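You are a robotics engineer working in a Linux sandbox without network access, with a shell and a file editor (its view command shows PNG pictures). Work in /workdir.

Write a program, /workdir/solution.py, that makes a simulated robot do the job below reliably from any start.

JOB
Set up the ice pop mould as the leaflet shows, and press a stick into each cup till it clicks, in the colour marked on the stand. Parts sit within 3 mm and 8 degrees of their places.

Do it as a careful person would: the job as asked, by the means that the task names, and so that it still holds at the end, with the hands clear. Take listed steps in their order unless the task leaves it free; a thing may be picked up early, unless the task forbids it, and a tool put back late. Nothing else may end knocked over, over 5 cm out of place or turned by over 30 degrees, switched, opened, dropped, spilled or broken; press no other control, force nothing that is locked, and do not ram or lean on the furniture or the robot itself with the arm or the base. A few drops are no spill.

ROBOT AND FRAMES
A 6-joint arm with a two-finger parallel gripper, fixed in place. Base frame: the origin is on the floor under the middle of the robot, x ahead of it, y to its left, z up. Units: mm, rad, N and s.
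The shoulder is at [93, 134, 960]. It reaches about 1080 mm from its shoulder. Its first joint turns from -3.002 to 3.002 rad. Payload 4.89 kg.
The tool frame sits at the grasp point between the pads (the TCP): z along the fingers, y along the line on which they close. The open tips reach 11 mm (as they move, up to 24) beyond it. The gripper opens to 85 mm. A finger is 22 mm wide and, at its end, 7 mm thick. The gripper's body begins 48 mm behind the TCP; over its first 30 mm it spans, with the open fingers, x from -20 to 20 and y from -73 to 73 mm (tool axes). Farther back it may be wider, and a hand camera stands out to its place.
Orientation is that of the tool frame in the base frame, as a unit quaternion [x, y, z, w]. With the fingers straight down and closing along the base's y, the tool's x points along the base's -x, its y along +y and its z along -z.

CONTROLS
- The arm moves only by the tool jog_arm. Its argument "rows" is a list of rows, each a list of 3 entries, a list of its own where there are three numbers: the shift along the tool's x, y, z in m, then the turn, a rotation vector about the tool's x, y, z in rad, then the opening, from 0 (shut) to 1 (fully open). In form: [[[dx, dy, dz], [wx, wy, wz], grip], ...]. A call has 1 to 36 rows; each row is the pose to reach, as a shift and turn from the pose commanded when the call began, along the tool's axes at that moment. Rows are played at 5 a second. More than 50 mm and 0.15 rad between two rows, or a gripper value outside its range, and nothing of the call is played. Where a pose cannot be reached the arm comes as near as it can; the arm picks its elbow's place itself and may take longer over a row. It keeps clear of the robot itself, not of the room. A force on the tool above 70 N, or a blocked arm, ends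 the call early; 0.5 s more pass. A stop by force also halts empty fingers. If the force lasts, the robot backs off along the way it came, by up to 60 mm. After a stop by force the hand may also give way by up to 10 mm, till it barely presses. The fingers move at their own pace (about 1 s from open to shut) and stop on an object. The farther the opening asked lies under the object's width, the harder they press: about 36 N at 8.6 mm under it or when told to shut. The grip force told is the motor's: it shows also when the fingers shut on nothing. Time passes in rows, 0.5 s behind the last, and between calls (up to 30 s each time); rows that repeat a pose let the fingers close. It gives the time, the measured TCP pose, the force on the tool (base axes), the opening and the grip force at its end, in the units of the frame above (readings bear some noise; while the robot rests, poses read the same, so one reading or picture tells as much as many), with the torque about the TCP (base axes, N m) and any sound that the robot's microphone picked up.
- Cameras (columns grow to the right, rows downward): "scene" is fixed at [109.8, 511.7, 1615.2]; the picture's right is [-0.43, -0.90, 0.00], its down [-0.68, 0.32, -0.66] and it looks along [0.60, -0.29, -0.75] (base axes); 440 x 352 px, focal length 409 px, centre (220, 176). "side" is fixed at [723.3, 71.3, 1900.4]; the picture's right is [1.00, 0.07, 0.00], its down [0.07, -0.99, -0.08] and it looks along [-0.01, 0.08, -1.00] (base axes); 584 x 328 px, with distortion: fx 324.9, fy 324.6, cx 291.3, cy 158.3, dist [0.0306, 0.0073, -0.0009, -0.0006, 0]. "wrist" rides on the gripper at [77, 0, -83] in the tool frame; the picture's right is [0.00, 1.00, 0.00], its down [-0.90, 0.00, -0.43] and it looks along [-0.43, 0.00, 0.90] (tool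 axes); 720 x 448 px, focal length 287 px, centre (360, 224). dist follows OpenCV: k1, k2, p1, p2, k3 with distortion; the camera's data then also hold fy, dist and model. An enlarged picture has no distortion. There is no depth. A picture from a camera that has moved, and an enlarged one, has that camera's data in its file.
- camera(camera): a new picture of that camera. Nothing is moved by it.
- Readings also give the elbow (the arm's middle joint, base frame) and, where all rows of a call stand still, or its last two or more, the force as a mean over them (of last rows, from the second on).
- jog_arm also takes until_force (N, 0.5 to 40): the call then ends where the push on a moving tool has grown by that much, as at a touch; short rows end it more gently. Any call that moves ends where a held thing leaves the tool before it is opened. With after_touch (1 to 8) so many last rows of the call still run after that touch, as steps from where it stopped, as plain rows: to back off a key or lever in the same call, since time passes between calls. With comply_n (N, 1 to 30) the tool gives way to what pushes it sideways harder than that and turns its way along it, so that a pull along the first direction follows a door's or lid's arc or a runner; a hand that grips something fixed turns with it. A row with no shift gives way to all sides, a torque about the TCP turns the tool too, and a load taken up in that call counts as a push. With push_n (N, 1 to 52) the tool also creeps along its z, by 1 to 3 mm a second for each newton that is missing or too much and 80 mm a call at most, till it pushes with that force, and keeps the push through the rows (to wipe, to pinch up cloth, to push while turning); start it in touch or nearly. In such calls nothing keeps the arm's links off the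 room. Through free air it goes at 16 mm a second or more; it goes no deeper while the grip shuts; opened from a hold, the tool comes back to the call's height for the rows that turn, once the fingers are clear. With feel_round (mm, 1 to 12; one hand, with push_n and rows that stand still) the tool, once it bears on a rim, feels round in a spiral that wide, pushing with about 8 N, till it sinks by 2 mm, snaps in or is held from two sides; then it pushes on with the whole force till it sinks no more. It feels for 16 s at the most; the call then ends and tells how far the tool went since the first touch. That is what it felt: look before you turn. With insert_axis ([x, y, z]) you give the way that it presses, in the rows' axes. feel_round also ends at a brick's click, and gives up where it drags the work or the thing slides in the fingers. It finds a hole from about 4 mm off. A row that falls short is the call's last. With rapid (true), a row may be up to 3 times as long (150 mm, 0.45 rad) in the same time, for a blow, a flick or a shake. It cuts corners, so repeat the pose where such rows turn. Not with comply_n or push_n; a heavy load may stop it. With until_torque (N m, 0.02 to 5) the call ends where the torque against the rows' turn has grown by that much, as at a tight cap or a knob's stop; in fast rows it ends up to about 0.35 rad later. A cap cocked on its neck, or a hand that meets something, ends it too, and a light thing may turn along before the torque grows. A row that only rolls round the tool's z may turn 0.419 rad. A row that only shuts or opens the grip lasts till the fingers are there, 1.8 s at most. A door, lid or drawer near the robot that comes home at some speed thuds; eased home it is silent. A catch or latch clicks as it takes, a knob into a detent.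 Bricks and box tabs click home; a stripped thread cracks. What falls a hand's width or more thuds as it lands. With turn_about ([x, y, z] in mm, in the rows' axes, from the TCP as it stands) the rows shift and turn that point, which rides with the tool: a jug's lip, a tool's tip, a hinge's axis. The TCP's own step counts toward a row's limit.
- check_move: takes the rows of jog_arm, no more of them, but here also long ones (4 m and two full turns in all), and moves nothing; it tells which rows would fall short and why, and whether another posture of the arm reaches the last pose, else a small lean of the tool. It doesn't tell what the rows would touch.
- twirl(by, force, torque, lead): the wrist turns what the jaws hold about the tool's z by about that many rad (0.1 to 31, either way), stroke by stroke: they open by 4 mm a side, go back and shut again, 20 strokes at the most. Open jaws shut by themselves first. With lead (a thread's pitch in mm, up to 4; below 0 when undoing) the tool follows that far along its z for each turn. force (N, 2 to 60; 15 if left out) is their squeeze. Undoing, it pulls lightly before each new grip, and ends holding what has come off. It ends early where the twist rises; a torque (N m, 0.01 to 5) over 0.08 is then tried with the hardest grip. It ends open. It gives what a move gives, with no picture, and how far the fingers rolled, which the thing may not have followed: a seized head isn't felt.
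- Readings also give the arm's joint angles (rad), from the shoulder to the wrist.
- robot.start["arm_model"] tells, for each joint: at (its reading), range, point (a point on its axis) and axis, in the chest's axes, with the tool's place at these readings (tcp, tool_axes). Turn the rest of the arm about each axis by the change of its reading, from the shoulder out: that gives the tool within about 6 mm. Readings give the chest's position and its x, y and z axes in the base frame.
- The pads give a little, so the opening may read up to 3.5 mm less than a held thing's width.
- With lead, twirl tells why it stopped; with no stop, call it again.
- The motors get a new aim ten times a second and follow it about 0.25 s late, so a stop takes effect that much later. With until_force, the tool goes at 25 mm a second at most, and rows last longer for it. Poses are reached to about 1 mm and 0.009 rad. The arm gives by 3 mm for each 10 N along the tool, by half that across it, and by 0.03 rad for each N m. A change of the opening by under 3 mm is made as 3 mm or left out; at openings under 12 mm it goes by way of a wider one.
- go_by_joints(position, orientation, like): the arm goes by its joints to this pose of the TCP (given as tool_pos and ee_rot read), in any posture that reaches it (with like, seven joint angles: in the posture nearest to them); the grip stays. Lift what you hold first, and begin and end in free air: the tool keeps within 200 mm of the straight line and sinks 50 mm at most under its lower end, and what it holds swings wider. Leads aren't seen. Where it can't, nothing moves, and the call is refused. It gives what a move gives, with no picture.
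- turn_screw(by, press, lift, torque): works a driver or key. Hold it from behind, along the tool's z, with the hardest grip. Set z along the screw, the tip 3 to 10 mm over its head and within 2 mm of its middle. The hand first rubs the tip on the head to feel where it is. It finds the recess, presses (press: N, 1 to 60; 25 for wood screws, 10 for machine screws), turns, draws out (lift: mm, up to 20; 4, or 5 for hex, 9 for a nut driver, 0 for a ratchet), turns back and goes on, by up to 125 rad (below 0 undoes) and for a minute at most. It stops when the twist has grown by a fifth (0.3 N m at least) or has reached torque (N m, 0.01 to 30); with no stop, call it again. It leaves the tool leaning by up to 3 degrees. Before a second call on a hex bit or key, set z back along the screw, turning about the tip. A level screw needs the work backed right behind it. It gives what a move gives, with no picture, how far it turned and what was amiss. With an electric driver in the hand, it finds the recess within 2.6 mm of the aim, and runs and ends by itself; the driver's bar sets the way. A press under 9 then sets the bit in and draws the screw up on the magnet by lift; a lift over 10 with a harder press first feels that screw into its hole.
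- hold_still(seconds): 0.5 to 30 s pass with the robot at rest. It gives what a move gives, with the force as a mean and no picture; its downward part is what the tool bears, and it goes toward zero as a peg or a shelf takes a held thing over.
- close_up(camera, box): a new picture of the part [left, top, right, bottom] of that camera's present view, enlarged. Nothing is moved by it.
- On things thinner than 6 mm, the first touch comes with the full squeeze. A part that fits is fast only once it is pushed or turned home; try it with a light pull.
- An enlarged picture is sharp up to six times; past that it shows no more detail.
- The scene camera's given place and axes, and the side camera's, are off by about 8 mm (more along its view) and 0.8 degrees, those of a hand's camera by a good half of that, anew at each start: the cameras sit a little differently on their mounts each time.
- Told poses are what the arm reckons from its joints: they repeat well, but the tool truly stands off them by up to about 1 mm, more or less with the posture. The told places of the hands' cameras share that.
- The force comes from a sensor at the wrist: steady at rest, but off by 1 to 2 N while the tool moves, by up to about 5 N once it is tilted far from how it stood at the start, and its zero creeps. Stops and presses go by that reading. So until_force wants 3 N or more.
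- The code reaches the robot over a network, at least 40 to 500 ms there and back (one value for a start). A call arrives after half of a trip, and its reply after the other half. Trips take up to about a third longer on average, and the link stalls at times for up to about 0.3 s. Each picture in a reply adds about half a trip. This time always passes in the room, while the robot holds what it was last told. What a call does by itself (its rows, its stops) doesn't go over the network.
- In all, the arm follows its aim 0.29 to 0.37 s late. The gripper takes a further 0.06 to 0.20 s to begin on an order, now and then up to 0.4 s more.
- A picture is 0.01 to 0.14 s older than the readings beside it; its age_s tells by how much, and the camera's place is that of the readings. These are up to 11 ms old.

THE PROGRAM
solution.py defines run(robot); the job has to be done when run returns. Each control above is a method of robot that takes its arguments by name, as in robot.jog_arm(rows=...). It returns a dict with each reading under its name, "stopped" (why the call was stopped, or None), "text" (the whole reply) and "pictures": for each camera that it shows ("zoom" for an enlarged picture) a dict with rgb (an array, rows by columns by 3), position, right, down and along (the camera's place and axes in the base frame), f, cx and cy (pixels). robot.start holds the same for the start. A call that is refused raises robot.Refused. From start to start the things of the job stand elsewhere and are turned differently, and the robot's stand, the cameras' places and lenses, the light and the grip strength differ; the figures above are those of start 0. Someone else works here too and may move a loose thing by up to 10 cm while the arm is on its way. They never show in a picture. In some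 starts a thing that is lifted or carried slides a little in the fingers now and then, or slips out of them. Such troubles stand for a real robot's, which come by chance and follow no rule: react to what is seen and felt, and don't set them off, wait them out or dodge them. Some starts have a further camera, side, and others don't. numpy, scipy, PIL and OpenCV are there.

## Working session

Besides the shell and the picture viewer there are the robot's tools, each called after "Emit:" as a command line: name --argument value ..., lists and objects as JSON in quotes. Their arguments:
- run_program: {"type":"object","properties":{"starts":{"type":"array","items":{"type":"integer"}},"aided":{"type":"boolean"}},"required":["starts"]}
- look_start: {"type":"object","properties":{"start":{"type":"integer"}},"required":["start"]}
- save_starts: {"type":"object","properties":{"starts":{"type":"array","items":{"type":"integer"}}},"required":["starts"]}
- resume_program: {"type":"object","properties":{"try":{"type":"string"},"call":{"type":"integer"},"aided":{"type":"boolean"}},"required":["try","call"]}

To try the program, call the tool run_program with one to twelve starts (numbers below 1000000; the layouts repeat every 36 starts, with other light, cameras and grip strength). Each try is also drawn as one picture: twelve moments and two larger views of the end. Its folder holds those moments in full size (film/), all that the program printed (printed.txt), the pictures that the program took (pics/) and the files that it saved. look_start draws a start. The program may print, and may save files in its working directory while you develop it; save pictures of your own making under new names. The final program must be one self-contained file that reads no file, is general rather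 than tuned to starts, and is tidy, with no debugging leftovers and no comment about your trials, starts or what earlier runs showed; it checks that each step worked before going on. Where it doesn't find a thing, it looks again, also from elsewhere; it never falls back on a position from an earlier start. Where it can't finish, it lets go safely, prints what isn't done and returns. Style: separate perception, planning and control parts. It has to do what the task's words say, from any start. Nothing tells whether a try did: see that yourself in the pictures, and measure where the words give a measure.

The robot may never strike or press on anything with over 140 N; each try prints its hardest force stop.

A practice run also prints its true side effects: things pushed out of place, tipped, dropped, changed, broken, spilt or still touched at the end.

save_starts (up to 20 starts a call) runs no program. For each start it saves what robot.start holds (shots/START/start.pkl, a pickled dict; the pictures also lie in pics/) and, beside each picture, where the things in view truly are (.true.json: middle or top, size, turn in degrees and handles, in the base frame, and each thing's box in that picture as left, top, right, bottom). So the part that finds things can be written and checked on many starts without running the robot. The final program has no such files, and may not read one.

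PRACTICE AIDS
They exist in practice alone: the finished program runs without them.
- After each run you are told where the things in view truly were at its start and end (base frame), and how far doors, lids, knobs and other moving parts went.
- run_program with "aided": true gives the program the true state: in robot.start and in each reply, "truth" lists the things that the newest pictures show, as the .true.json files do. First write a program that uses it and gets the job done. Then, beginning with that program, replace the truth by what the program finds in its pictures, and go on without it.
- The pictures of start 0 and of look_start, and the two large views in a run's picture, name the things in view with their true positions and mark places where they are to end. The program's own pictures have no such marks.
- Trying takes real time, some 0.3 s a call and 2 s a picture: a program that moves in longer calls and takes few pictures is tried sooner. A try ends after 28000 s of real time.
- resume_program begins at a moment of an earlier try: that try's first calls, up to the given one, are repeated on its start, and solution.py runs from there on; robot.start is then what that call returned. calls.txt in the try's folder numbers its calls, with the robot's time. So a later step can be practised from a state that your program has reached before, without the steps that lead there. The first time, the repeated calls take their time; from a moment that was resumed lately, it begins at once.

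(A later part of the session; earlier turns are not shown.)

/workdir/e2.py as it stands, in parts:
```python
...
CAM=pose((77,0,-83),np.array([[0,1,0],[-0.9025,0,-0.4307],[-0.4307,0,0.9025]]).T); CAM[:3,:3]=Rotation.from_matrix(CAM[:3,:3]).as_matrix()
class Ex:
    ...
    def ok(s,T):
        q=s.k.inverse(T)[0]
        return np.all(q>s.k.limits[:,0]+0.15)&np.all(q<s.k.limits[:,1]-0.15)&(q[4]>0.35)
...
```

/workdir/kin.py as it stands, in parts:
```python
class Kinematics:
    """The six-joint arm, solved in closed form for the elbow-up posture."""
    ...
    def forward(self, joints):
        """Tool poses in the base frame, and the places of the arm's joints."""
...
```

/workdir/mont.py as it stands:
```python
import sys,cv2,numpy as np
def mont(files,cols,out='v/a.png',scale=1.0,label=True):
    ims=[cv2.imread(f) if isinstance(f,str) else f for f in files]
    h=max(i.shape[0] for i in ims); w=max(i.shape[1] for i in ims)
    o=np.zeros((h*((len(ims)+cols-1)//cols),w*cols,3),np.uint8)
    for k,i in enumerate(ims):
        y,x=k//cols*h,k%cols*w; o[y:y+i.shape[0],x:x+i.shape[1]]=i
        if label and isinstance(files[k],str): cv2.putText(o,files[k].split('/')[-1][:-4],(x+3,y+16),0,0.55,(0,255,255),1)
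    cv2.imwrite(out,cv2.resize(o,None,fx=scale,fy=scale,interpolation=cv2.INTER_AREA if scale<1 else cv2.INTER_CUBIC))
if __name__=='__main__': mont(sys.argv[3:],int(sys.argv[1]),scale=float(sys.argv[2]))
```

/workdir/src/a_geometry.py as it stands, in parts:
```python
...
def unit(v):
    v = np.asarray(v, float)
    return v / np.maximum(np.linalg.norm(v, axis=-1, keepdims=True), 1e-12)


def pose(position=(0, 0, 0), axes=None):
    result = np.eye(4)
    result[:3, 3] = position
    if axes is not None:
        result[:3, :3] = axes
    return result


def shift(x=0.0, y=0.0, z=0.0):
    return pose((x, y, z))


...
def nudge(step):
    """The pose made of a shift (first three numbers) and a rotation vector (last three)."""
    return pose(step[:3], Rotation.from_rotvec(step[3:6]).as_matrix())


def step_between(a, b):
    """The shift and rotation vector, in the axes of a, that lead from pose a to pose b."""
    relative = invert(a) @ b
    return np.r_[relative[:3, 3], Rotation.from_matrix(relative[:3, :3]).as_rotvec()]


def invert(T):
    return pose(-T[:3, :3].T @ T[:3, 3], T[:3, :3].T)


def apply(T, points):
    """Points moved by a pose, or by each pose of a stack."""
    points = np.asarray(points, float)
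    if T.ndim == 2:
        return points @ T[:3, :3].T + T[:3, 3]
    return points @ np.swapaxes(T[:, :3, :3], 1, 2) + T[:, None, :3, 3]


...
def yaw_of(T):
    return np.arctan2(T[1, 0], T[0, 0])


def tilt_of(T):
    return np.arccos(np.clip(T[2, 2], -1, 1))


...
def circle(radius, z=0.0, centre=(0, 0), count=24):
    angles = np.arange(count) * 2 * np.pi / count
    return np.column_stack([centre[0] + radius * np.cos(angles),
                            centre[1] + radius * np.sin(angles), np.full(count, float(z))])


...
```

View /workdir/runs/006_start2/film.png

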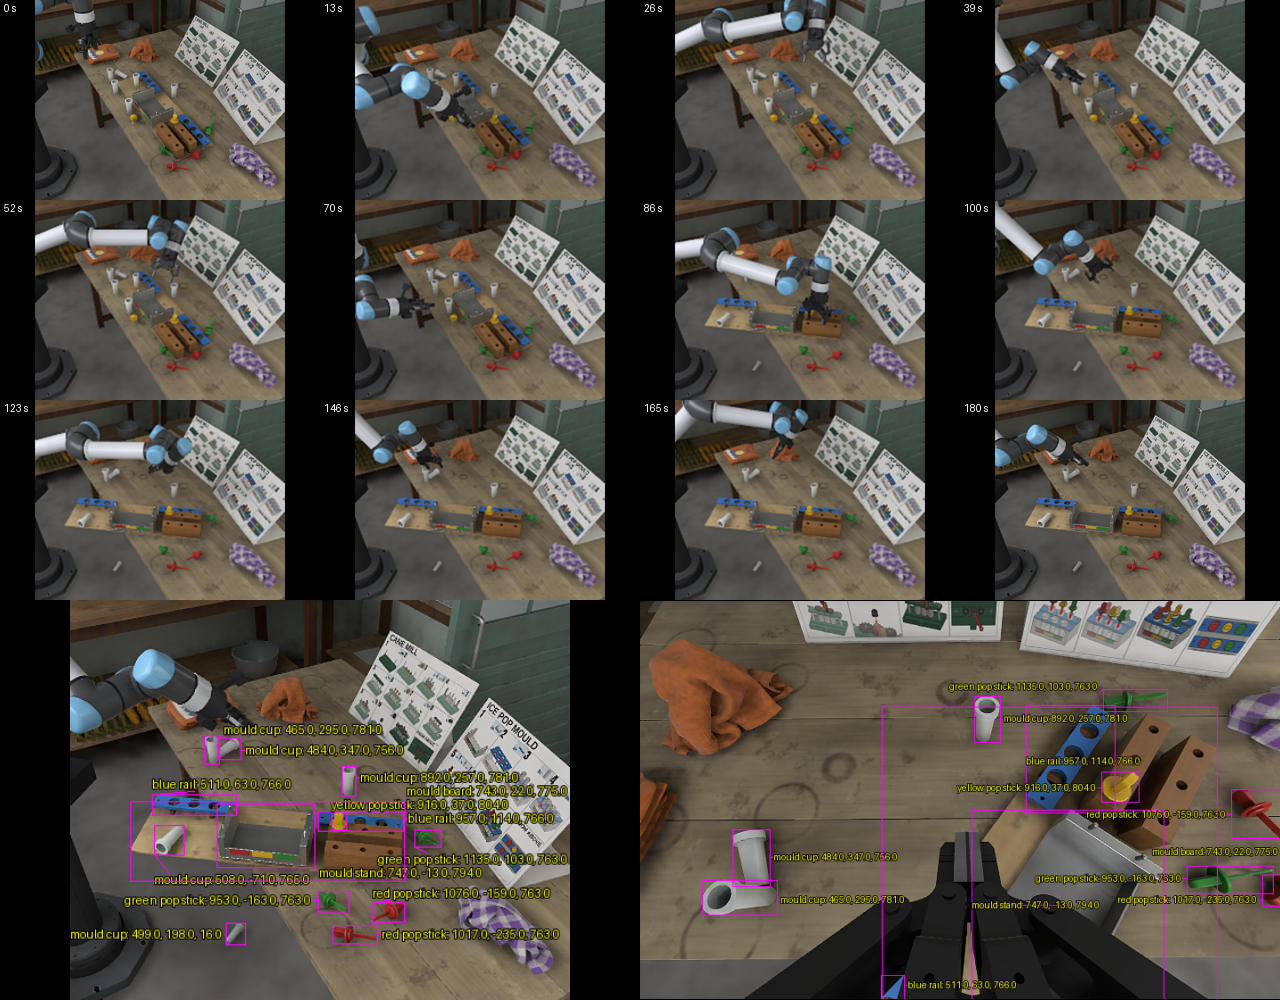

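```bash
cd /workdir; ls runs/006_start2; python3 -c "
import pickle,numpy as np
L=pickle.load(open('runs/006_start2/log.pkl','rb'))
last=None
for i,e in enumerate(L['log']):
    r=e['read']
    if r['time']==last: continue
    last=r['time']
    b=[(t['name'][6:],t['centre'],t['yaw']) for t in e['own'].get('truth',[]) if 'stand' in t['name'] or 'board' in t['name']]
    print(i,e['tag'],r['time'],r['tool_pos'],np.delete(r['joint angles'],2),b[:1])
print(L['log'][0]['own'].keys())
"
```

```text
calls.txt
film
film.png
log.pkl
pics
printed.txt
solution.py
0 survey 5.5 [470.8, 204.3, 1027.6] [-0.075 -0.344  2.412  2.567  1.141  2.363] [('stand', [813.0, 92.0, 794.0], -45.0)]
1 survey 9.1 [643.9, -78.1, 930.5] [-0.752  0.33   2.168  2.553  0.536  1.637] [('stand', [813.0, 92.0, 794.0], -45.0)]
2 survey 12.7 [888.6, -237.8, 1027.1] [-0.613  0.799  0.901  1.813  0.909  1.789] [('board', [838.0, 117.0, 775.0], -45.0)]
3 survey 23.6 [988.4, 9.1, 1031.8] [-0.04   1.107  0.288  1.688  1.937 -2.473] [('board', [838.0, 117.0, 775.0], -45.0)]
4 survey 26.4 [900.1, 175.0, 1029.6] [ 0.201  1.126  0.202  1.299  2.14  -1.436] [('stand', [813.0, 92.0, 794.0], -45.0)]
5 survey 32.6 [776.1, 242.8, 1038.8] [0.093 0.976 0.339 0.934 1.398 1.061] [('stand', [813.0, 92.0, 794.0], -45.0)]
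6 survey 35.0 [778.9, 68.7, 1060.3] [-0.194  0.552  1.077  1.536  1.272  0.827] [('stand', [813.0, 92.0, 794.0], -45.0)]
7 stand 39.4 [654.8, 81.1, 925.5] [-0.18   0.436  2.339  3.735  1.356  2.538] [('stand', [813.0, 92.0, 794.0], -45.0)]
10 stand 44.3 [785.3, -68.6, 921.1] [-0.557  0.745  1.281  1.497  0.661  1.087] [('stand', [813.0, 92.0, 794.0], -45.0)]
13 stand 53.3 [838.2, 180.7, 908.9] [ 0.223  1.182  0.351  1.138  2.136 -1.206] [('stand', [813.0, 92.0, 794.0], -45.0)]
16 stand 56.4 [752.6, 215.8, 899.9] [ 0.393  0.771  1.471  2.391  2.539 -1.927] [('stand', [813.0, 92.0, 794.0], -45.0)]
19 stand 66.4 [850.3, 0.7, 898.3] [-0.328  1.129  0.475  1.038  1.047  0.881] [('board', [838.0, 117.0, 775.0], -45.0)]
22 stand 70.0 [655.8, -94.3, 925.6] [-0.796  0.424  2.032  2.08   0.37   0.792] [('stand', [813.0, 92.0, 794.0], -45.0)]
25 rack 74.7 [840.9, -83.2, 910.1] [-0.414  0.721  1.782  3.417  1.127  2.733] [('board', [838.0, 117.0, 775.0], -45.0)]
27 rack 78.3 [912.7, -199.5, 911.1] [-0.625  0.991  0.946  1.841  0.578  1.552] [('board', [838.0, 117.0, 775.0], -45.0)]
29 rack 89.1 [976.3, 43.7, 900.6] [ 0.087  1.311  0.276  1.67   2.356 -2.068] [('board', [743.0, 22.0, 775.0], 7.0)]
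31 rack 92.1 [939.5, -44.1, 936.6] [-0.19   0.84   1.04   2.258  1.616 -2.707] [('board', [743.0, 22.0, 775.0], 7.0)]
33 rail 103.3 [637.8, 237.6, 906.7] [0.005 0.346 2.136 2.993 1.14  2.468] [('stand', [747.0, -13.0, 794.0], 7.0)]
35 rail 115.0 [639.7, 404.5, 888.5] [ 0.67   0.744  1.403  2.08   2.393 -1.731] []
37 rail 124.0 [798.6, 250.2, 900.5] [0.037 1.258 0.18  0.833 1.196 0.874] [('board', [743.0, 22.0, 775.0], 7.0)]
39 lying 128.2 [671.1, -72.4, 898.1] [-0.571  0.354  2.002  2.505  0.977  1.833] [('stand', [747.0, -13.0, 794.0], 7.0)]
40 lying 132.6 [810.4, -75.4, 907.6] [-0.356  1.101  0.452  0.988  1.332  0.361] [('stand', [747.0, -13.0, 794.0], 7.0)]
41 lying 138.2 [752.4, 91.1, 888.3] [ 0.134  0.737  1.29   1.838  2.171 -1.304] [('stand', [747.0, -13.0, 794.0], 7.0)]
42 lcup 148.1 [468.6, 288.6, 897.2] [0.169 0.122 2.491 3.142 1.229 2.618] []
43 lcup 159.3 [467.6, 430.2, 898.0] [ 0.826  0.466  1.773  2.208  2.199 -1.522] []
44 lcup 164.9 [629.0, 375.6, 908.9] [0.354 0.855 0.901 1.201 1.484 0.255] []
45 grip 173.8 [675.7, 95.8, 1027.5] [-0.328  0.148  2.035  2.611  0.873  2.185] [('stand', [747.0, -13.0, 794.0], 7.0)]
46 grip 176.6 [675.7, 95.8, 1027.5] [-0.328  0.148  2.035  2.611  0.873  2.185] [('stand', [747.0, -13.0, 794.0], 7.0)]
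47 grip 179.4 [675.7, 95.8, 1027.5] [-0.328  0.148  2.035  2.611  0.873  2.185] [('stand', [747.0, -13.0, 794.0], 7.0)]
dict_keys(['stopped', 'text', 'taken', 'truth'])
```

```bash
cd /workdir; cat src/a_geometry.py kin.py e2.py > xl.py; python3 -c "
from xl import *
np.set_printoptions(precision=2,suppress=True,linewidth=200)
L=pickle.load(open('runs/006_start2/log.pkl','rb')); K=Kinematics(L['start']); print(vars(K))
g=L['log']; q0=np.delete(g[27]['read']['joint angles'],2); q1=np.delete(g[29]['read']['joint angles'],2)
print((invert(L['B'])@K.forward(np.linspace(q0,q1,7))[0])[:,:3,3])
for e in g[:28]:
    r=e['read']; p=e['pic']
    T=pose(r['tool_pos'],Rotation.from_quat(r['ee_rot']).as_matrix()); C=pose(p['position'],Rotation.from_matrix(np.array([p['right'],p['down'],p['along']]).T).as_matrix())
    F=K.forward(np.delete(r['joint angles'],2))[0][0]
    k=np.array([1,1,1,1e3,1e3,1e3])
    print(e['tag'],step_between(F,T)*k, step_between(T@CAM,C)*k,step_between(F@CAM,C)*k,r['chest position'])
print(g[0]['own'])
" | cut -c1-420
```

```text
{'origin': array([ 60.1,   0. , 960.1]), 'upper': np.float64(425.003495297835), 'fore': np.float64(391.9477277078243), 'side': np.float64(134.02677), 'wrist': np.float64(100.03809000000004), 'hand': np.float64(242.102), 'limits': array([[-2.97,  2.97],
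       [-1.66,  1.95],
       [ 0.03,  2.86],
       [-1.15,  4.76],
       [-2.97,  2.97],
       [-3.05,  3.05]])}
[[ 276.56 -135.11  171.34]
 [ 249.08  -90.33  122.95]
 [ 227.53  -56.96   90.5 ]
 [ 211.51  -28.09   77.39]
 [ 197.44    2.37   85.23]
 [ 179.34   38.47  113.7 ]
 [ 150.08   81.37  160.58]]
survey [-0.47  0.18  0.02 -0.79 -0.55  1.32] [ 0.74  0.33  1.08  0.5  -0.56  0.57] [ 0.95  0.69  1.32 -0.05 -0.42  2.1 ] [0.1, 0.0, 960.1]
survey [-0.37  0.13 -0.27 -0.08 -0.19 -0.24] [ 0.61  0.59  0.77 -0.11  0.2   1.53] [ 0.71  1.01  0.69 -0.31  0.38  1.35] [0.1, 0.0, 960.1]
survey [-0.72  0.38 -0.05 -0.18 -1.56 -1.08] [0.88 0.46 0.83 1.63 0.09 1.82] [1.17 0.97 1.14 0.07 0.72 0.92] [0.1, 0.0, 960.1]
survey [ 0.97  0.79 -0.06  0.59  1.66 -0.47] [ 0.11 -0.48  0.68 -1.32 -0.19  2.33] [ 0.92 -1.15  0.15  0.33 -0.52  1.65] [0.1, 0.0, 960.1]
survey [-0.63  0.22  0.6  -2.56 -0.06 -1.19] [-0.19 -0.46  0.97 -0.45  0.46 -0.17] [-0.27 -0.15  1.79 -0.51  3.27 -0.14] [0.1, 0.0, 960.1]
survey [-0.37 -0.13 -0.07 -0.24 -0.52  0.91] [ 0.16  0.68  0.93  2.53 -0.47  0.39] [ 0.08  0.99  1.04  2.02 -0.64  1.32] [0.1, 0.0, 960.1]
survey [ 0.83  0.4  -0.53  0.28  0.16 -1.69] [-0.1   0.39  1.3   0.8  -0.71  1.34] [ 0.19 -0.12  0.46  0.96 -0.24 -0.3 ] [0.1, 0.0, 960.1]
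stand [-0.03 -0.85 -0.17  0.82  0.66  0.2 ] [ 0.3   0.29  1.07 -0.36 -0.56  0.65] [-0.46  0.46  0.91  0.3  -1.38  0.48] [0.1, 0.0, 960.1]
pegL [-0.03 -0.85 -0.17  0.82  0.66  0.2 ] [ 0.3   0.29  1.07 -0.4  -0.61  0.51] [-0.46  0.46  0.91  0.26 -1.44  0.34] [0.1, 0.0, 960.1]
pegR [-0.03 -0.85 -0.17  0.82  0.66  0.2 ] [ 0.3   0.29  1.07 -0.46 -0.54  0.49] [-0.46  0.46  0.91  0.2  -1.37  0.32] [0.1, 0.0, 960.1]
stand [-0.26  0.34  0.06 -0.41 -0.78 -2.23] [ 0.92  0.83  0.49  1.79 -1.25  2.96] [1.05 0.96 0.68 1.02 0.08 1.13] [0.1, 0.0, 960.1]
pegL [-0.26  0.34  0.06 -0.41 -0.78 -2.23] [ 0.92  0.83  0.49  1.63 -1.39  2.94] [ 1.05  0.96  0.68  0.85 -0.06  1.11] [0.1, 0.0, 960.1]
pegR [-0.26  0.34  0.06 -0.41 -0.78 -2.23] [ 0.92  0.83  0.49  1.63 -1.37  2.98] [ 1.05  0.96  0.68  0.85 -0.03  1.15] [0.1, 0.0, 960.1]
stand [ 0.2  -0.22 -0.01 -0.31 -0.6   1.1 ] [-0.61 -0.28  0.81  0.22  0.84 -0.23] [-0.77 -0.52  0.73 -0.38  0.64  0.9 ] [0.1, 0.0, 960.1]
pegL [ 0.2  -0.22 -0.01 -0.31 -0.6   1.1 ] [-0.6  -0.19  0.79  0.23  0.89 -0.23] [-0.77 -0.42  0.72 -0.38  0.69  0.9 ] [0.1, 0.0, 960.1]
pegR [ 0.2  -0.22 -0.01 -0.31 -0.6   1.1 ] [-0.6  -0.19  0.79  0.23  0.89 -0.23] [-0.77 -0.42  0.72 -0.38  0.69  0.9 ] [0.1, 0.0, 960.1]
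stand [-0.12  0.06  0.57 -1.24  0.31  1.31] [-0.21  0.18  1.37  0.72  2.5   0.86] [-0.15  0.07  1.93  1.02  3.06  2.58] [-0.0, 0.0, 960.1]
pegL [-0.12  0.06  0.57 -1.24  0.31  1.31] [-0.31  0.18  1.48  0.64  3.33  1.75] [-0.25  0.07  2.03  0.95  3.89  3.47] [-0.0, 0.0, 960.1]
pegR [-0.12  0.06  0.57 -1.24  0.31  1.31] [-0.23  0.23  1.46  0.55  3.53  2.04] [-0.17  0.12  2.01  0.85  4.09  3.76] [-0.0, 0.0, 960.1]
stand [ 0.16 -0.03  0.03 -1.32 -0.06  0.17] [ 0.5   1.09  0.58  0.61 -0.97  0.1 ] [0.37 0.92 0.54 0.54 0.15 0.82] [0.1, 0.0, 960.1]
pegL [ 0.16 -0.03  0.03 -1.32 -0.06  0.17] [ 0.52  1.12  0.67  0.56 -1.15 -0.07] [ 0.39  0.95  0.63  0.5  -0.03  0.65] [0.1, 0.0, 960.1]
pegR [ 0.16 -0.03  0.03 -1.32 -0.06  0.17] [ 0.52  1.12  0.67  0.56 -1.16 -0.12] [ 0.39  0.95  0.63  0.5  -0.05  0.6 ] [0.1, 0.0, 960.1]
stand [-0.38  0.07  0.03 -0.66  0.85 -0.52] [ 0.38  0.85  0.76 -0.48 -1.13  1.39] [ 0.35  1.27  0.92  0.37 -0.3   1.21] [0.1, 0.0, 960.1]
pegL [-0.38  0.07  0.03 -0.66  0.85 -0.52] [ 0.46  0.84  0.81 -0.58 -1.39  1.16] [ 0.43  1.25  0.98  0.28 -0.57  0.97] [0.1, 0.0, 960.1]
pegR [-0.38  0.07  0.03 -0.66  0.85 -0.52] [ 0.42  0.9   0.88 -0.59 -1.46  1.07] [ 0.39  1.32  1.04  0.26 -0.63  0.88] [0.1, 0.0, 960.1]
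rack [-0.28 -0.04  0.03  0.25  0.54 -0.33] [ 0.65  0.33  1.19 -1.    0.37  2.14] [ 0.61  0.63  1.32 -0.46  0.28  1.74] [0.1, 0.0, 960.1]
stick [-0.28 -0.04  0.03  0.25  0.54 -0.33] [ 0.55  0.36  1.28 -1.    0.36  1.98] [ 0.5   0.66  1.41 -0.46  0.27  1.58] [0.1, 0.0, 960.1]
rack [-0.07 -0.23  0.37 -1.17  0.03 -0.1 ] [ 0.76  0.65  0.43  1.08 -1.1   0.1 ] [ 0.43  0.56  0.79  1.11 -0.    0.51] [0.1, 0.0, 960.1]
{'stopped': None, 'text': 'taken', 'taken': '', 'truth': [{'name': 'blue rail', 'centre': [725.0, 322.0, 766.0], 'size': [220.0, 44.0, 10.0], 'yaw': -45.0, 'tilt': 0, 'foot_top_z': [761.0, 771.0]}, {'name': 'blue rail', 'centre': [1044.0, 4.0, 766.0], 'size': [220.0, 44.0, 10.0], 'yaw': -45.0, 'tilt': 0, 'foot_top_z': [761.0, 771.0]}, {'name': 'mould cup', 'centre': [538.0, 358.0, 756.0], 'size': [39.0, 37.0, 82.0], 
```

```bash
cd /workdir; python3 -c "
import pickle,cv2
from mont import mont
L=pickle.load(open('runs/006_start2/log.pkl','rb'))['log']
mont([L[i]['pic']['rgb'][...,::-1] for i in (0,1,2,3,4,5,6,7)],2)
cv2.imwrite('v/b.png',cv2.imread('v/a.png'))
mont([L[i]['pic']['rgb'][...,::-1] for i in (13,14,16,22,24,27)],2)
"
```

```text
(no output)
```

View /workdir/v/b.png

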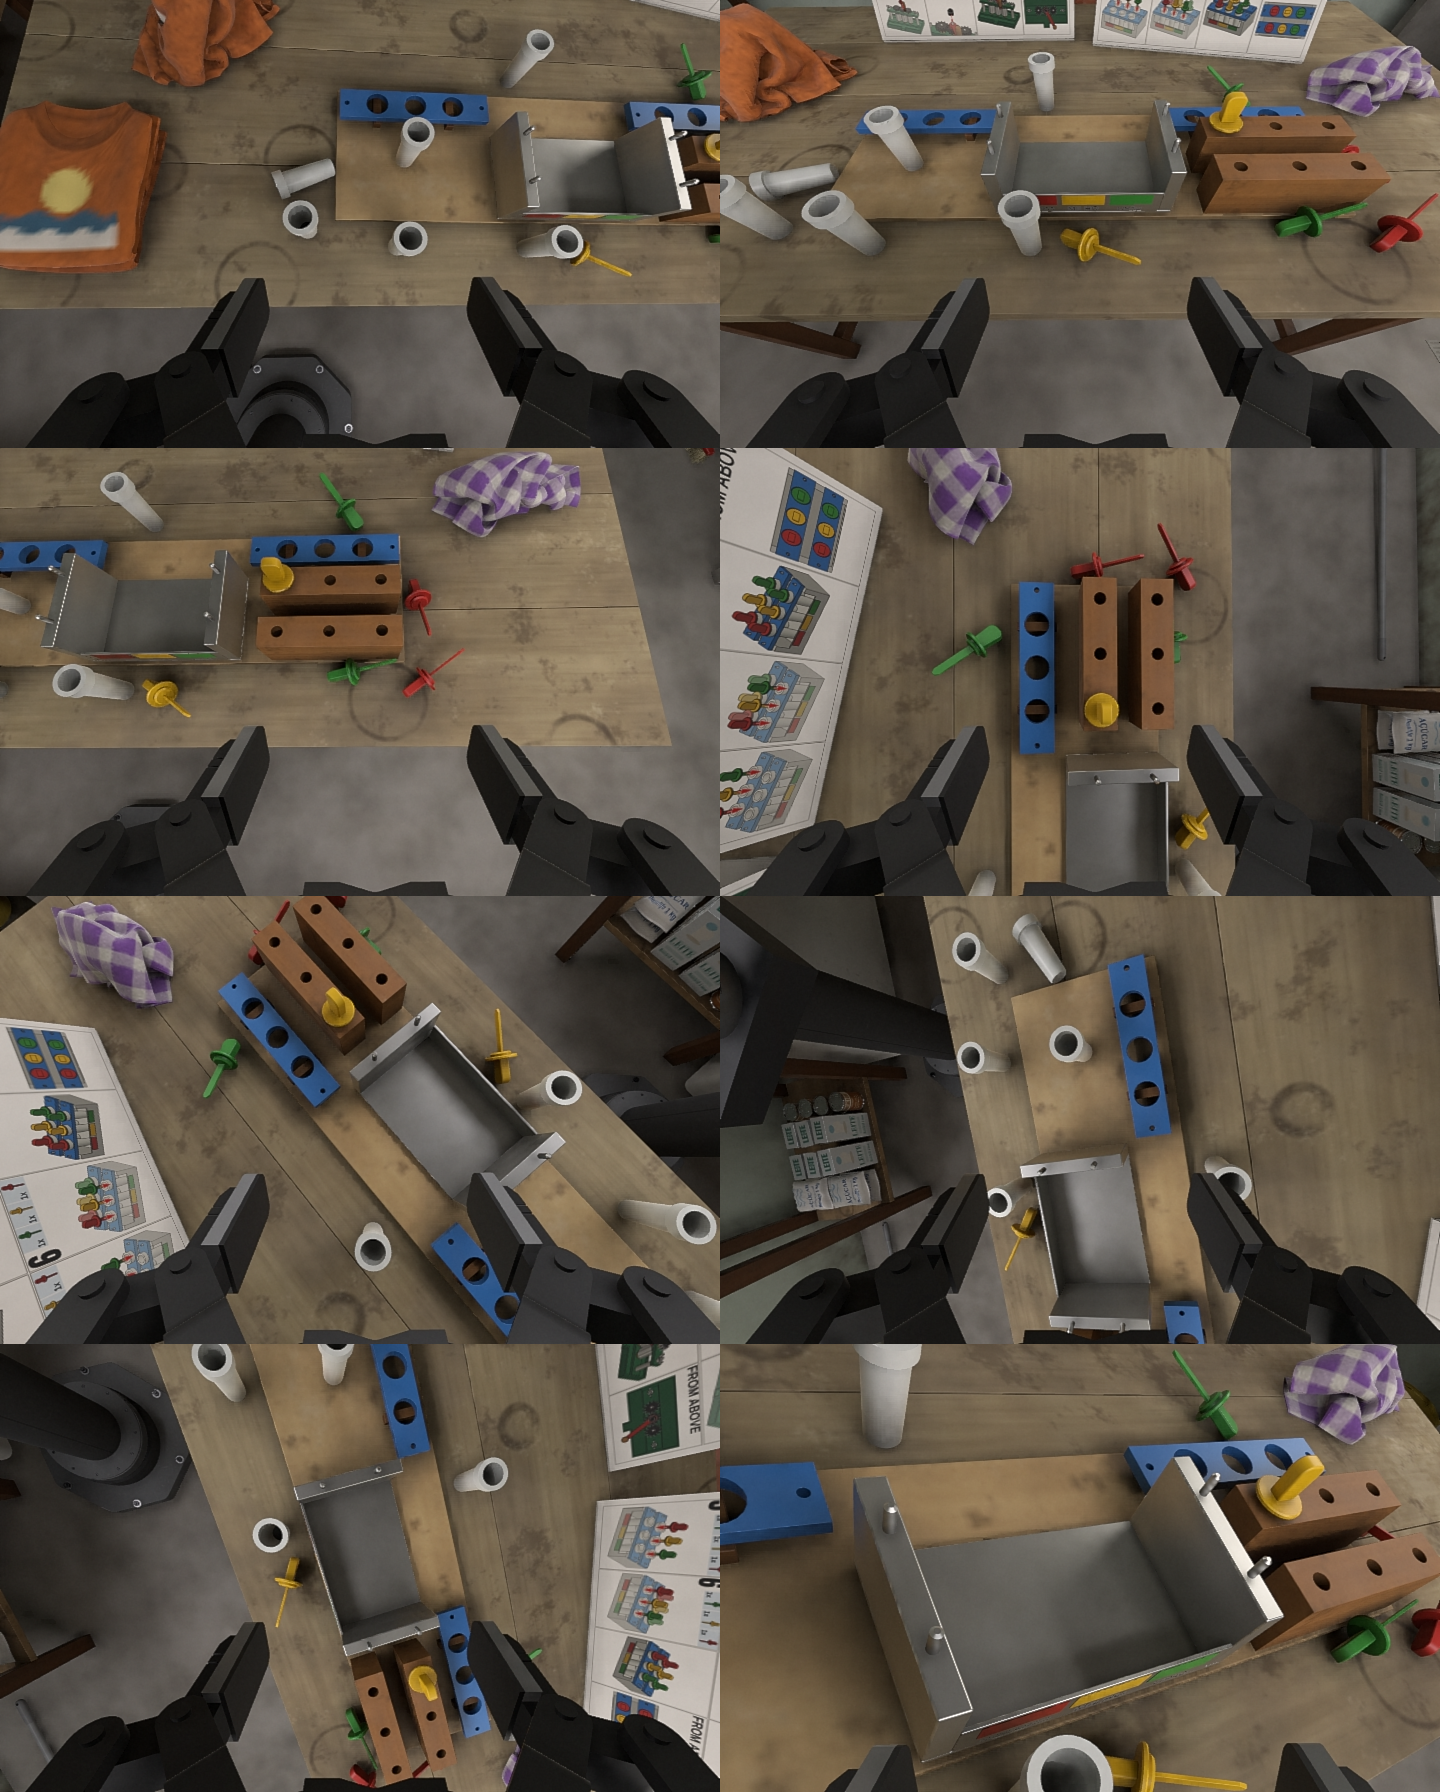

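View /workdir/v/a.png

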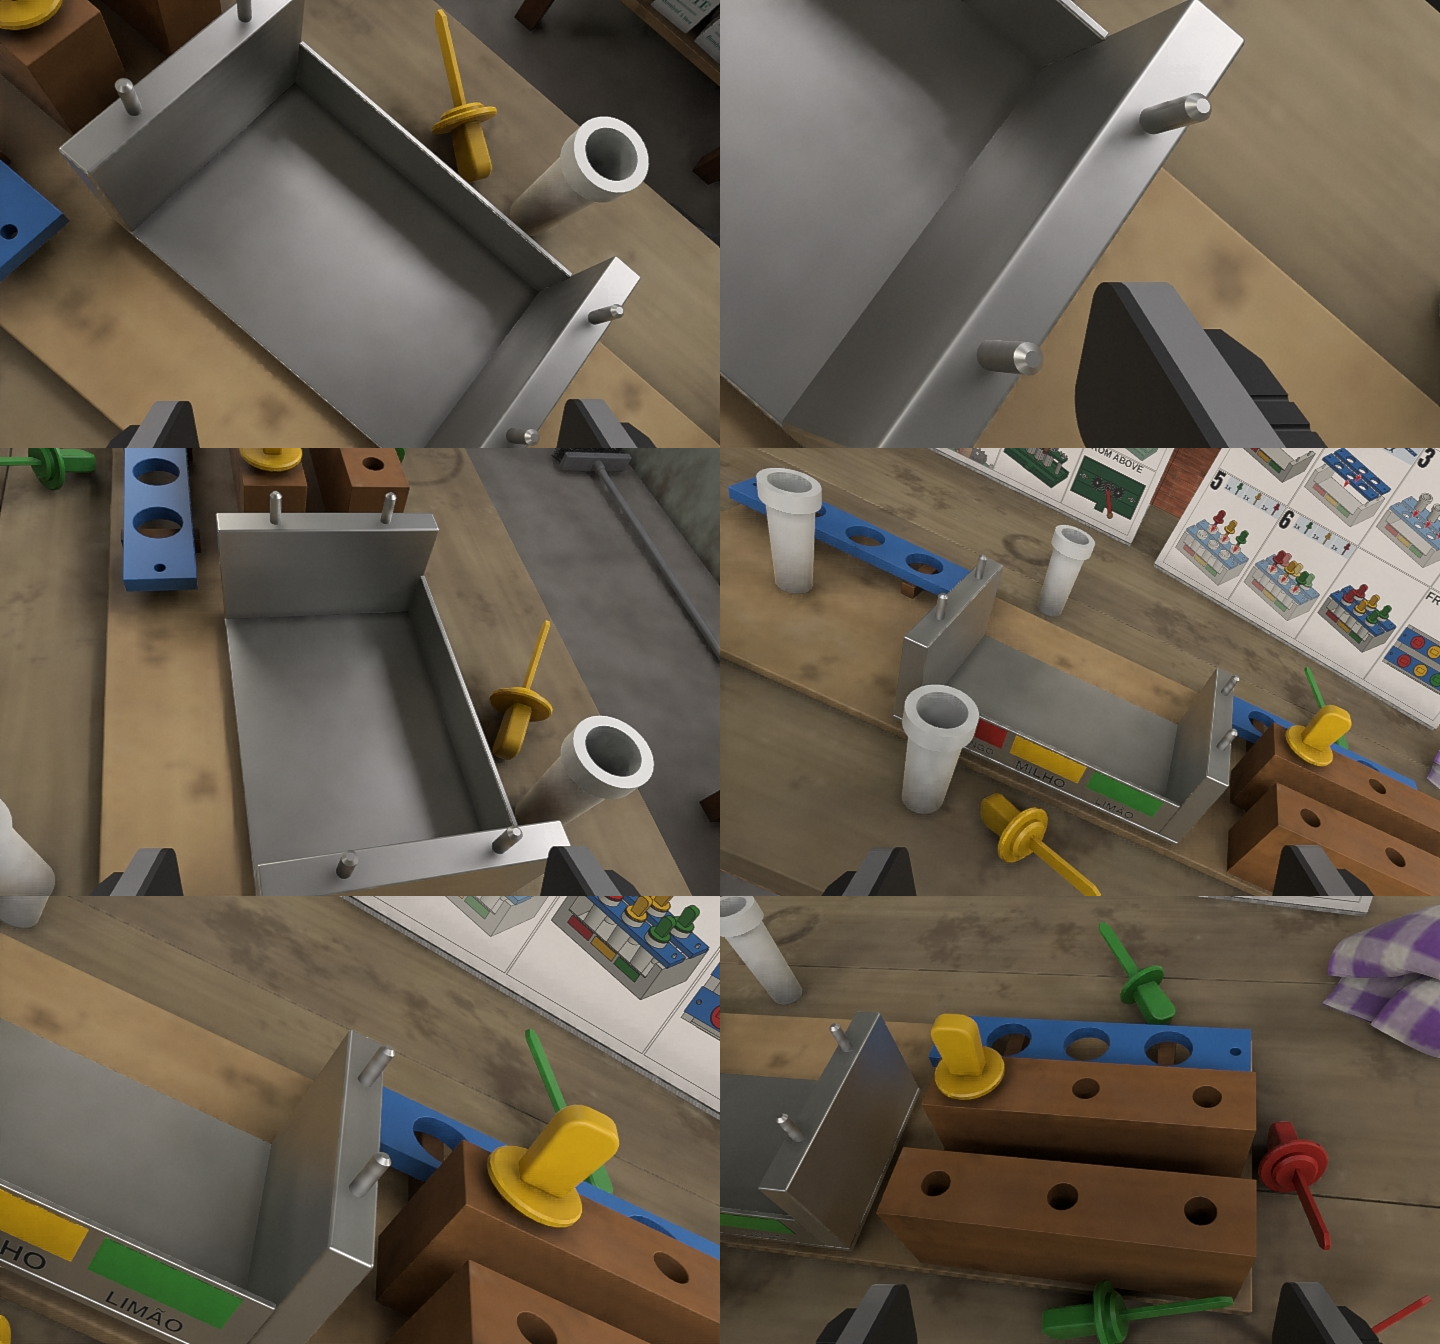

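```bash
cd /workdir; cat > src/b_shapes.py <<'E'
# ======================================================================================
# Shapes of the things
# ======================================================================================

BEVELS = unit([d for d in itertools.product((-1, 0, 1), repeat=3) if any(d)])
EDGE_SPACING = 2.5


class Solid:
    """A convex piece, kept as the planes that bound it."""

    def __init__(self, points):
        points = np.asarray(points, float)
        self.hull = ConvexHull(points)
        self.points = points[self.hull.vertices]
        normals = np.vstack([self.hull.equations[:, :3], BEVELS])
        self.normals = unit(np.unique(normals.round(3) + 0.0, axis=0))
        self.offsets = (self.points @ self.normals.T).max(0)
        self.low, self.high = self.points.min(0), self.points.max(0)

    def gap(self, points):
        """About how far each point lies outside the piece; below zero inside it."""
        return (points @ self.normals.T - self.offsets).max(-1)

    def entry(self, eye, points, grow=0.0):
        """Where the ray from the eye (0) to each point (1) enters the piece; inf if it misses."""
        rays = points - eye
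        to_middle = (self.low + self.high) / 2 - eye
        radius = np.linalg.norm(self.high - self.low) / 2 + 2 * abs(grow)
        near = np.linalg.norm(np.cross(unit(rays), to_middle), axis=1) < radius
        result = np.full(len(points), np.inf)
        if near.any():
            slope = rays[near] @ self.normals.T + 1e-9
            crossing = (self.offsets + grow - self.normals @ eye) / slope
            enter = np.where(slope < 0, crossing, -np.inf).max(1)
            leave = np.where(slope > 0, crossing, np.inf).min(1)
            result[near] = np.where((enter < leave) & (leave > 0), enter, np.inf)
        return result

    def edges(self):
        """Rows of point, tangent and the normals of the two faces that meet there."""
        rows, hull = [], self.hull
        for i, neighbours in enumerate(hull.neighbors):
            for j in neighbours[neighbours > i]:
                first, second = hull.equations[i, :3], hull.equations[j, :3]
                if first @ second < 0.9999:
                    a, b = hull.points[np.intersect1d(hull.simplices[i], hull.simplices[j])]
                    count = int(np.clip(np.linalg.norm(b - a) / EDGE_SPACING, 1, 40))
                    rows += [(a + (b - a) * (k + 0.5) / count, unit(b - a), first, second)
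                             for k in range(count)]
        return np.array(rows)


def box(xs, ys, zs):
    return Solid(list(itertools.product(xs, ys, zs)))


def lathe(profile, centre=(0, 0), count=24):
    """A round piece from pairs of radius and height."""
    return Solid(np.vstack([circle(r, z, centre, count) for r, z in profile]))


def loft(levels):
    """A piece of oblong section, from half length, half width and height at each level."""
    return Solid([(sx * x, sy * y, z) for x, y, z in levels for sx in (-1, 1) for sy in (-1, 1)])


def mouth(radius, z, centre=(0, 0), up=1):
    """The edge rows of a round hole in a face that looks up (or down)."""
    count = int(np.clip(2 * np.pi * radius / EDGE_SPACING, 16, 36))
    outward = circle(1, count=count)
    return np.stack([circle(radius, z, centre, count), np.cross(Z, outward),
                     np.tile(up * Z, (count, 1)), -outward], 1)


class Shape:
    """A thing's convex pieces, and the edges by which it is found in pictures."""

    def __init__(self, solids, mouths=(), plain=()):
        self.solids = list(solids) + list(plain)
        groups = [solid.edges() for solid in solids] + list(mouths)
        self.edges = np.concatenate(groups) if groups else np.zeros((0, 4, 3))
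        self.is_mouth = np.arange(len(self.edges)) >= len(self.edges) - sum(map(len, mouths))
        self.corners = np.vstack([solid.points for solid in self.solids])


BOARD_TOP = 9.0
BOARD_X, BOARD_Y = (-340, 340), (-67.5, 137.5)
RACK_TOP = 71.0
RACK_X, RACK_ROWS, RACK_HALF_WIDTH = (156, 324), (-44, 26), 20
RACK_HOLES = [(x, y) for y in RACK_ROWS for x in (175, 240, 305)]
RAIL_RESTS = [(-225, 102), (225, 102)]
REST_TOP = 21.0
BOARD = Shape(
    [box(RACK_X, (y - RACK_HALF_WIDTH, y + RACK_HALF_WIDTH), (BOARD_TOP, RACK_TOP)) for y in RACK_ROWS],
    [mouth(7.0, RACK_TOP, hole) for hole in RACK_HOLES],
    [box(BOARD_X, BOARD_Y, (0, BOARD_TOP))]
    + [box((x + dx - 6, x + dx + 6), (y - 26, y + 26), (BOARD_TOP, REST_TOP))
       for x, y in RAIL_RESTS for dx in (-55, 55)])

WALL_TOP, PEG_TOP = 75.0, 91.0
PEG_X, ROW_Y = 100.0, 32.0
CUP_XS = (-56.0, 0.0, 56.0)
STAND = Shape(
    [box((s * 92, s * 108), (-63, 63), (0, WALL_TOP)) for s in (-1, 1)]
    + [box((-92, 92), (-63, 63), (0, 4)), box((-92, 92), (-63, -60), (4, 36))]
    + [lathe([(3.2, WALL_TOP), (3.2, PEG_TOP - 2), (1.7, PEG_TOP)], (sx * PEG_X, sy * ROW_Y), 12)
       for sx in (-1, 1) for sy in (-1, 1)])

RAIL_HALF = np.array([110.0, 22.0, 5.0])
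RAIL = Shape(
    [box(*np.outer(RAIL_HALF, (-1, 1)))],
    [mouth(radius, up * RAIL_HALF[2], (x, 0), up) for up in (1, -1)
     for radius, xs in ((16.0, CUP_XS), (3.8, (-PEG_X, PEG_X))) for x in xs])

CUP_HEIGHT, COLLAR_FOOT, COLLAR_RADIUS, CUP_BORE = 82.0, 70.0, 18.8, 13.0
CUP = Shape(
    [lathe([(12.8, 0), (15.0, COLLAR_FOOT)]),
     lathe([(COLLAR_RADIUS, COLLAR_FOOT), (COLLAR_RADIUS, CUP_HEIGHT)])],
    [mouth(CUP_BORE, CUP_HEIGHT)])

# A stick's origin lies in the middle of its disc's underside; z points to the handle's end.
STICK_TIP, PLUG_FOOT, DISC_TOP, HANDLE_TOP, DISC_RADIUS = -61.0, -5.0, 4.0, 38.0, 19.3
HANDLE_HALF = np.array([10.0, 6.0])
STICK = Shape(
    [lathe([(DISC_RADIUS, 0.5), (DISC_RADIUS, DISC_TOP - 0.5)]),
     lathe([(11.0, PLUG_FOOT), (12.6, PLUG_FOOT + 2), (12.6, 0)]),
     loft([(2.0, 1.6, STICK_TIP), (3.8, 1.6, STICK_TIP + 6), (3.8, 1.6, PLUG_FOOT)]),
     Solid([(sx * (x - cut_x), sy * (HANDLE_HALF[1] - cut_y), z)
            for x, z in ((9.2, DISC_TOP), (10.2, 31), (9.0, 35.5), (5.0, HANDLE_TOP))
            for cut_x, cut_y in ((0, 1.3), (1.3, 0)) for sx in (-1, 1) for sy in (-1, 1)])])


E
cat > src/c_fit.py <<'E'
# ======================================================================================
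# Perception
# ======================================================================================

def sample(image, pixels):
    """Bilinear look-up of an array of pixel positions."""
    flat = np.reshape(pixels, (-1, 2)).astype(np.float32) - 0.5
    padded = np.resize(flat, (-(-len(flat) // 1024), 1024, 2))
    values = cv2.remap(image, padded, None, cv2.INTER_LINEAR, borderMode=cv2.BORDER_REPLICATE)
    return values.reshape((-1,) + image.shape[2:])[:len(flat)].reshape(pixels.shape[:-1] + image.shape[2:])
E
cat > dims.py <<'E'
# offline: measure the parts by bundle adjustment with per-piece scale freedom
import pickle,sys
exec(open('src/a_geometry.py').read()); exec(open('src/b_shapes.py').read()); exec(open('src/c_fit.py').read())
np.set_printoptions(precision=2,suppress=True,linewidth=200)
from mont import mont
L=pickle.load(open(sys.argv[1],'rb')); N=int(sys.argv[2]); B=L['B']; log=L['log'][:N]
exec(open(sys.argv[3]).read())   # bodies
views=[]; gid={}
for e in log:
    p=e['pic']; C=invert(B)@pose(p['position'],Rotation.from_matrix(np.array([p['right'],p['down'],p['along']]).T).as_matrix())
    views.append(dict(C=C,f=p['f'],c=np.array([p['cx'],p['cy']]),rgb=p['rgb'],im=cv2.GaussianBlur(np.sqrt(p['rgb'].astype('f4')+8),(0,0),0.8),slack=np.eye(4)))
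mount=np.eye(4)
# pieces: (shape name, index) -> edges, scale params
pieces={}
for nm,sh in (('BOARD',BOARD),('STAND',STAND),('RAIL',RAIL),('CUP',CUP),('STICK',STICK)):
    gs=[s.edges() for s in sh.solids[:dict(BOARD=3).get(nm,99)]]
    m=sh.edges[sh.is_mouth]; i=0
    while i<len(m):
        r=1
        while i+r<len(m) and not np.allclose(m[i+r,3],[-1,0,0]): r+=1
        gs.append(m[i:i+r]); i+=r
    for k,g in enumerate(gs):
        lo,hi=g[:,0].min(0),g[:,0].max(0)
        pieces[nm,k]=dict(E=g,mid=(lo+hi)/2,half=(hi-lo)/2,d=np.zeros(6),mouth=k>=len(sh.solids[:dict(BOARD=3).get(nm,99)]))
keys=list(pieces); SH=dict(BOARD=BOARD,STAND=STAND,RAIL=RAIL,CUP=CUP,STICK=STICK)
nv,nb=len(views),len(bodies); n=6+6*nv+6*nb+6*len(keys)
for it,(Rmm,free) in enumerate([(7,0),(6,0),(5,0),(4,0),(3,0),(3,1),(2.5,1),(2,1),(2,1),(1.5,1),(1.2,1),(1,1),(1,1)]):
    H=np.zeros((n,n)); g=np.zeros(n); allr=[]; draws=[]
    for vi,v in enumerate(views):
        C=v['C']@mount@v['slack']; dr=cv2.resize(v['rgb'][...,::-1],None,fx=2,fy=2,interpolation=cv2.INTER_CUBIC)
        for bi,b in enumerate(bodies):
            M=invert(C)@b[1]; eye=invert(M)[:3,3]
            for ki,k in enumerate(keys):
                if k[0]!=b[0]: continue
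                pc=pieces[k]; E=pc['E']; a1=np.sum((eye-E[:,0])*E[:,2],1)>0; a2=np.sum((eye-E[:,0])*E[:,3],1)>0
                keep=a1 if pc['mouth'] else (a1!=a2)|(a1&a2&(np.sum(E[:,2]*E[:,3],1)<0.5))
                E=E[keep]
                if not len(E): continue
                W=apply(b[1],E[:,0]); ok=np.ones(len(E),bool)
                for b2 in bodies:
                    I=invert(b2[1])
                    for s in SH[b2[0]].solids: ok&=s.entry(apply(I,C[:3,3]),apply(I,W),-0.3 if b2 is b else 0.5)>0.995
                rel=(E[:,0]-pc['mid'])/np.maximum(pc['half'],1e-3)*(pc['half']>0.01)
                P=E[:,0]+pc['d'][:3]+rel*pc['d'][3:]
                Pc=apply(M,P); uv=Pc[:,:2]/Pc[:,2:]*v['f']+v['c']
                ok&=(Pc[:,2]>20)&(uv>8).all(1)&(uv<[712,440]).all(1)
                if not ok.any(): continue
                E,P,Pc,uv,rel=E[ok],P[ok],Pc[ok],uv[ok],rel[ok]
                Q=apply(M,P+E[:,1]*0.1); t=unit(Q[:,:2]/Q[:,2:]*v['f']+v['c']-uv); nn=np.c_[-t[:,1],t[:,0]]
                ppm=v['f']/Pc[:,2]; R=int(max(2,Rmm*np.median(ppm))); s=np.arange(-R-2,R+3.)
                prof=sum(sample(v['im'],uv[:,None]+s[:,None]*nn[:,None]+o*t[:,None]) for o in(-1.5,0,1.5))/3
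                G=np.linalg.norm(prof[:,2:]-prof[:,:-2],axis=2); s=s[1:-1]
                pk=(G[:,1:-1]>=G[:,2:])&(G[:,1:-1]>=G[:,:-2]); sc=np.sqrt(G[:,1:-1])*pk*np.exp(-0.5*(s[1:-1]/(0.8*R))**2)
                j=sc.argmax(1)+1; ii=np.arange(len(j)); y0,y1,y2=G[ii,j-1],G[ii,j],G[ii,j+1]
                off=s[j]+np.clip(0.5*(y0-y2)/np.minimum(y0-2*y1+y2,-1e-6),-.5,.5)
                w=np.clip(y1/1.0,0,1)*(y1>0.3)*(sc.max(1)>0)/(1+(off/(0.25*R))**2)/ (1+ (0.15*ppm)**2)
                gc=np.c_[nn*ppm[:,None],-np.sum(nn*Pc[:,:2],1)/Pc[:,2]*ppm]; go=gc@M[:3,:3]
                Jc=-np.c_[gc,np.cross(Pc,gc)]
                J=np.c_[Jc,Jc,go,np.cross(P,go),go*free,go*rel*free]
                idx=np.r_[0:6,6+6*vi:12+6*vi,6+6*nv+6*bi:12+6*nv+6*bi,6+6*nv+6*nb+6*ki:12+6*nv+6*nb+6*ki]
                H[np.ix_(idx,idx)]+=J.T@(J*w[:,None]); g[idx]+=J.T@(w*off); allr+=list(off[w>0]/ppm[w>0])
                for a in uv: cv2.circle(dr,tuple(((a-0.25)*2*8).astype(int)),9,(255,0,255),-1,cv2.LINE_AA,3)
        draws.append(dr)
    def prior(i,cur,sig):
        H[range(i,i+6),range(i,i+6)]+=1/np.array(sig)**2; g[i:i+6]-=cur/np.array(sig)**2
    prior(0,step_between(np.eye(4),mount),[1]*3+[.002]*3)
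    for vi,v in enumerate(views): prior(6+6*vi,step_between(np.eye(4),v['slack']),[.1]*3+[.0004]*3)
    for bi,b in enumerate(bodies):
        if len(b)<4: b.append(b[1].copy())
        prior(6+6*nv+6*bi,step_between(b[3],b[1]),b[2])
    for ki,k in enumerate(keys): prior(6+6*nv+6*nb+6*ki,pieces[k]['d'],[.3]*3+[.6]*3)
    x=np.linalg.solve(H,g); mount=mount@nudge(x[:6])
    for vi,v in enumerate(views): v['slack']=v['slack']@nudge(x[6+6*vi:])
    for bi,b in enumerate(bodies): b[1]=b[1]@nudge(x[6+6*nv+6*bi:])
    for ki,k in enumerate(keys): pieces[k]['d']+=x[6+6*nv+6*nb+6*ki:][:6]
print('median resid mm',np.median(np.abs(allr)),'mount',step_between(np.eye(4),mount)*[1,1,1,1e3,1e3,1e3])
print('slack rms',np.std([step_between(np.eye(4),v['slack'])*[1,1,1,1e3,1e3,1e3] for v in views],0))
for b in bodies: print(b[0],b[1][:3,3],'yaw',np.degrees(yaw_of(b[1])).round(2),'tilt',np.degrees(tilt_of(b[1])).round(2))
for k,p in pieces.items():
    m=p['mid']+p['d'][:3]; h=p['half']+p['d'][3:]
    if np.any(p['d']): print(k,'mid',m,'half',h,'z',np.array([m[2]-h[2],m[2]+h[2]]))
for i,d in enumerate(draws): cv2.imwrite(f'v/d{i}.png',d)
E
cat > bod2.py <<'E'
flat=[3,3,.05,1e-4,1e-4,.01]
bodies=[['BOARD',np.eye(4),[3,3,3,1e-4,1e-4,.01]],['STAND',shift(0,0,9),[3,3,3,1e-4,1e-4,.01]],['RAIL',shift(-225,102,26),[3,3,3,1e-4,1e-4,.01]],['RAIL',shift(225,102,26),[3,3,3,1e-4,1e-4,.01]],
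['STICK',shift(175,26,76),[3,3,3,1e-3,1e-3,.05]]]+[['CUP',shift(x,y,z),[3,3,3,1e-4,1e-4,.001]] for x,y,z in((-64,-104,0),(-61,174,0),(-240,26,9),(-252,-102,0))]
E
time python3 dims.py runs/006_start2/log.pkl 29 bod2.py
```

```text
median resid mm 0.18417346309910726 mount [-2.73 -0.92 -2.64 -2.32 -4.39  4.13]
slack rms [0.06 0.06 0.05 0.34 0.28 0.17]
BOARD [-0.84  0.75 -0.88] yaw 0.01 tilt 0.0
STAND [0.37 0.98 8.32] yaw 0.04 tilt 0.0
RAIL [-224.64  102.01   24.81] yaw 0.05 tilt 0.0
RAIL [225.54 102.25  24.87] yaw 0.07 tilt 0.0
STICK [175.49  26.23  75.26] yaw 0.16 tilt 0.05
CUP [ -62.51 -103.96   -0.82] yaw -0.0 tilt 0.0
CUP [-60.65 173.19  -0.86] yaw -0.0 tilt 0.0
CUP [-239.63   26.03    8.09] yaw 0.0 tilt 0.0
CUP [-251.58 -102.04   -0.87] yaw -0.0 tilt 0.0
('BOARD', 0) mid [238.73 -43.58  39.86] half [87.3  19.93 30.79] z [ 9.07 70.65]
('BOARD', 1) mid [239.22  25.43  39.7 ] half [87.79 20.01 30.88] z [ 8.82 70.58]
('BOARD', 2) mid [-0.56 35.18  5.23] half [341.17 102.33   2.93] z [2.31 8.16]
('BOARD', 3) mid [175.17 -43.68  70.79] half [6.02 7.   0.  ] z [70.79 70.79]
('BOARD', 4) mid [240.77 -43.73  71.  ] half [6.87 7.14 0.  ] z [71. 71.]
('BOARD', 5) mid [305.57 -43.76  71.09] half [6.68 6.97 0.  ] z [71.09 71.09]
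('BOARD', 7) mid [240.79  25.53  70.83] half [6.83 7.08 0.  ] z [70.83 70.83]
('BOARD', 8) mid [305.6   25.6   70.99] half [6.87 6.91 0.  ] z [70.99 70.99]
('STAND', 0) mid [-100.      0.34   37.39] half [ 7.44 63.76 35.8 ] z [ 1.6  73.19]
('STAND', 1) mid [100.16   0.2   38.03] half [ 7.77 63.55 35.06] z [ 2.97 73.09]
('STAND', 2) mid [-0.05 -0.02  4.88] half [92.74 64.08  1.36] z [3.52 6.24]
('STAND', 3) mid [ -0.28 -62.41  19.62] half [92.23  0.8  17.13] z [ 2.48 36.75]
('STAND', 4) mid [-100.02  -31.86   82.24] half [2.89 3.06 8.39] z [73.85 90.62]
('STAND', 5) mid [-100.09   32.16   82.19] half [2.9  2.98 8.42] z [73.77 90.61]
('STAND', 6) mid [100.11 -31.95  82.33] half [3.07 3.09 8.48] z [73.85 90.81]
('STAND', 7) mid [100.17  32.04  82.32] half [3.07 3.12 8.48] z [73.84 90.8 ]
('RAIL', 0) mid [0.03 0.08 0.15] half [110.07  22.01   4.71] z [-4.56  4.86]
('RAIL', 1) mid [-56.03   0.03   4.96] half [16.04 16.02  0.  ] z [4.96 4.96]
('RAIL', 2) mid [-0.02 -0.03  4.96] half [15.94 15.96  0.  ] z [4.96 4.96]
('RAIL', 3) mid [56.04 -0.    4.95] half [15.98 15.92  0.  ] z [4.95 4.95]
('RAIL', 4) mid [-100.06   -0.02    4.96] half [3.44 3.36 0.  ] z [4.96 4.96]
('RAIL', 5) mid [100.04  -0.07   4.99] half [3.44 3.36 0.  ] z [4.99 4.99]
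('CUP', 0) mid [ 0.03 -0.03 35.17] half [15.48 15.53 33.15] z [ 2.02 68.32]
('CUP', 1) mid [ 0.01 -0.01 75.91] half [19.7  19.74  6.  ] z [69.91 81.91]
('CUP', 2) mid [-0.01  0.03 81.88] half [13.43 13.47  0.  ] z [81.88 81.88]
('STICK', 0) mid [ 0.   -0.02  1.79] half [19.62 19.65  1.01] z [0.78 2.81]
('STICK', 1) mid [-0.04  0.08 -2.47] half [12.76 12.55  2.4 ] z [-4.87 -0.08]
('STICK', 3) mid [ 0.04 -0.05 21.18] half [10.84  5.77 16.11] z [ 5.07 37.28]
real	0m32.633s
user	0m32.655s
sys	0m0.507s
```

```bash
cd /workdir; python3 -c "
import cv2
from mont import mont
r=lambda i,a,b,c,d:cv2.imread(f'v/d{i}.png')[b:d,a:c]
mont([r(22,300,200,1200,896),r(24,400,200,1300,896),r(26,270,100,1170,796),r(28,270,100,1170,796)],2,scale=0.9)
"
```

```text
(no output)
```

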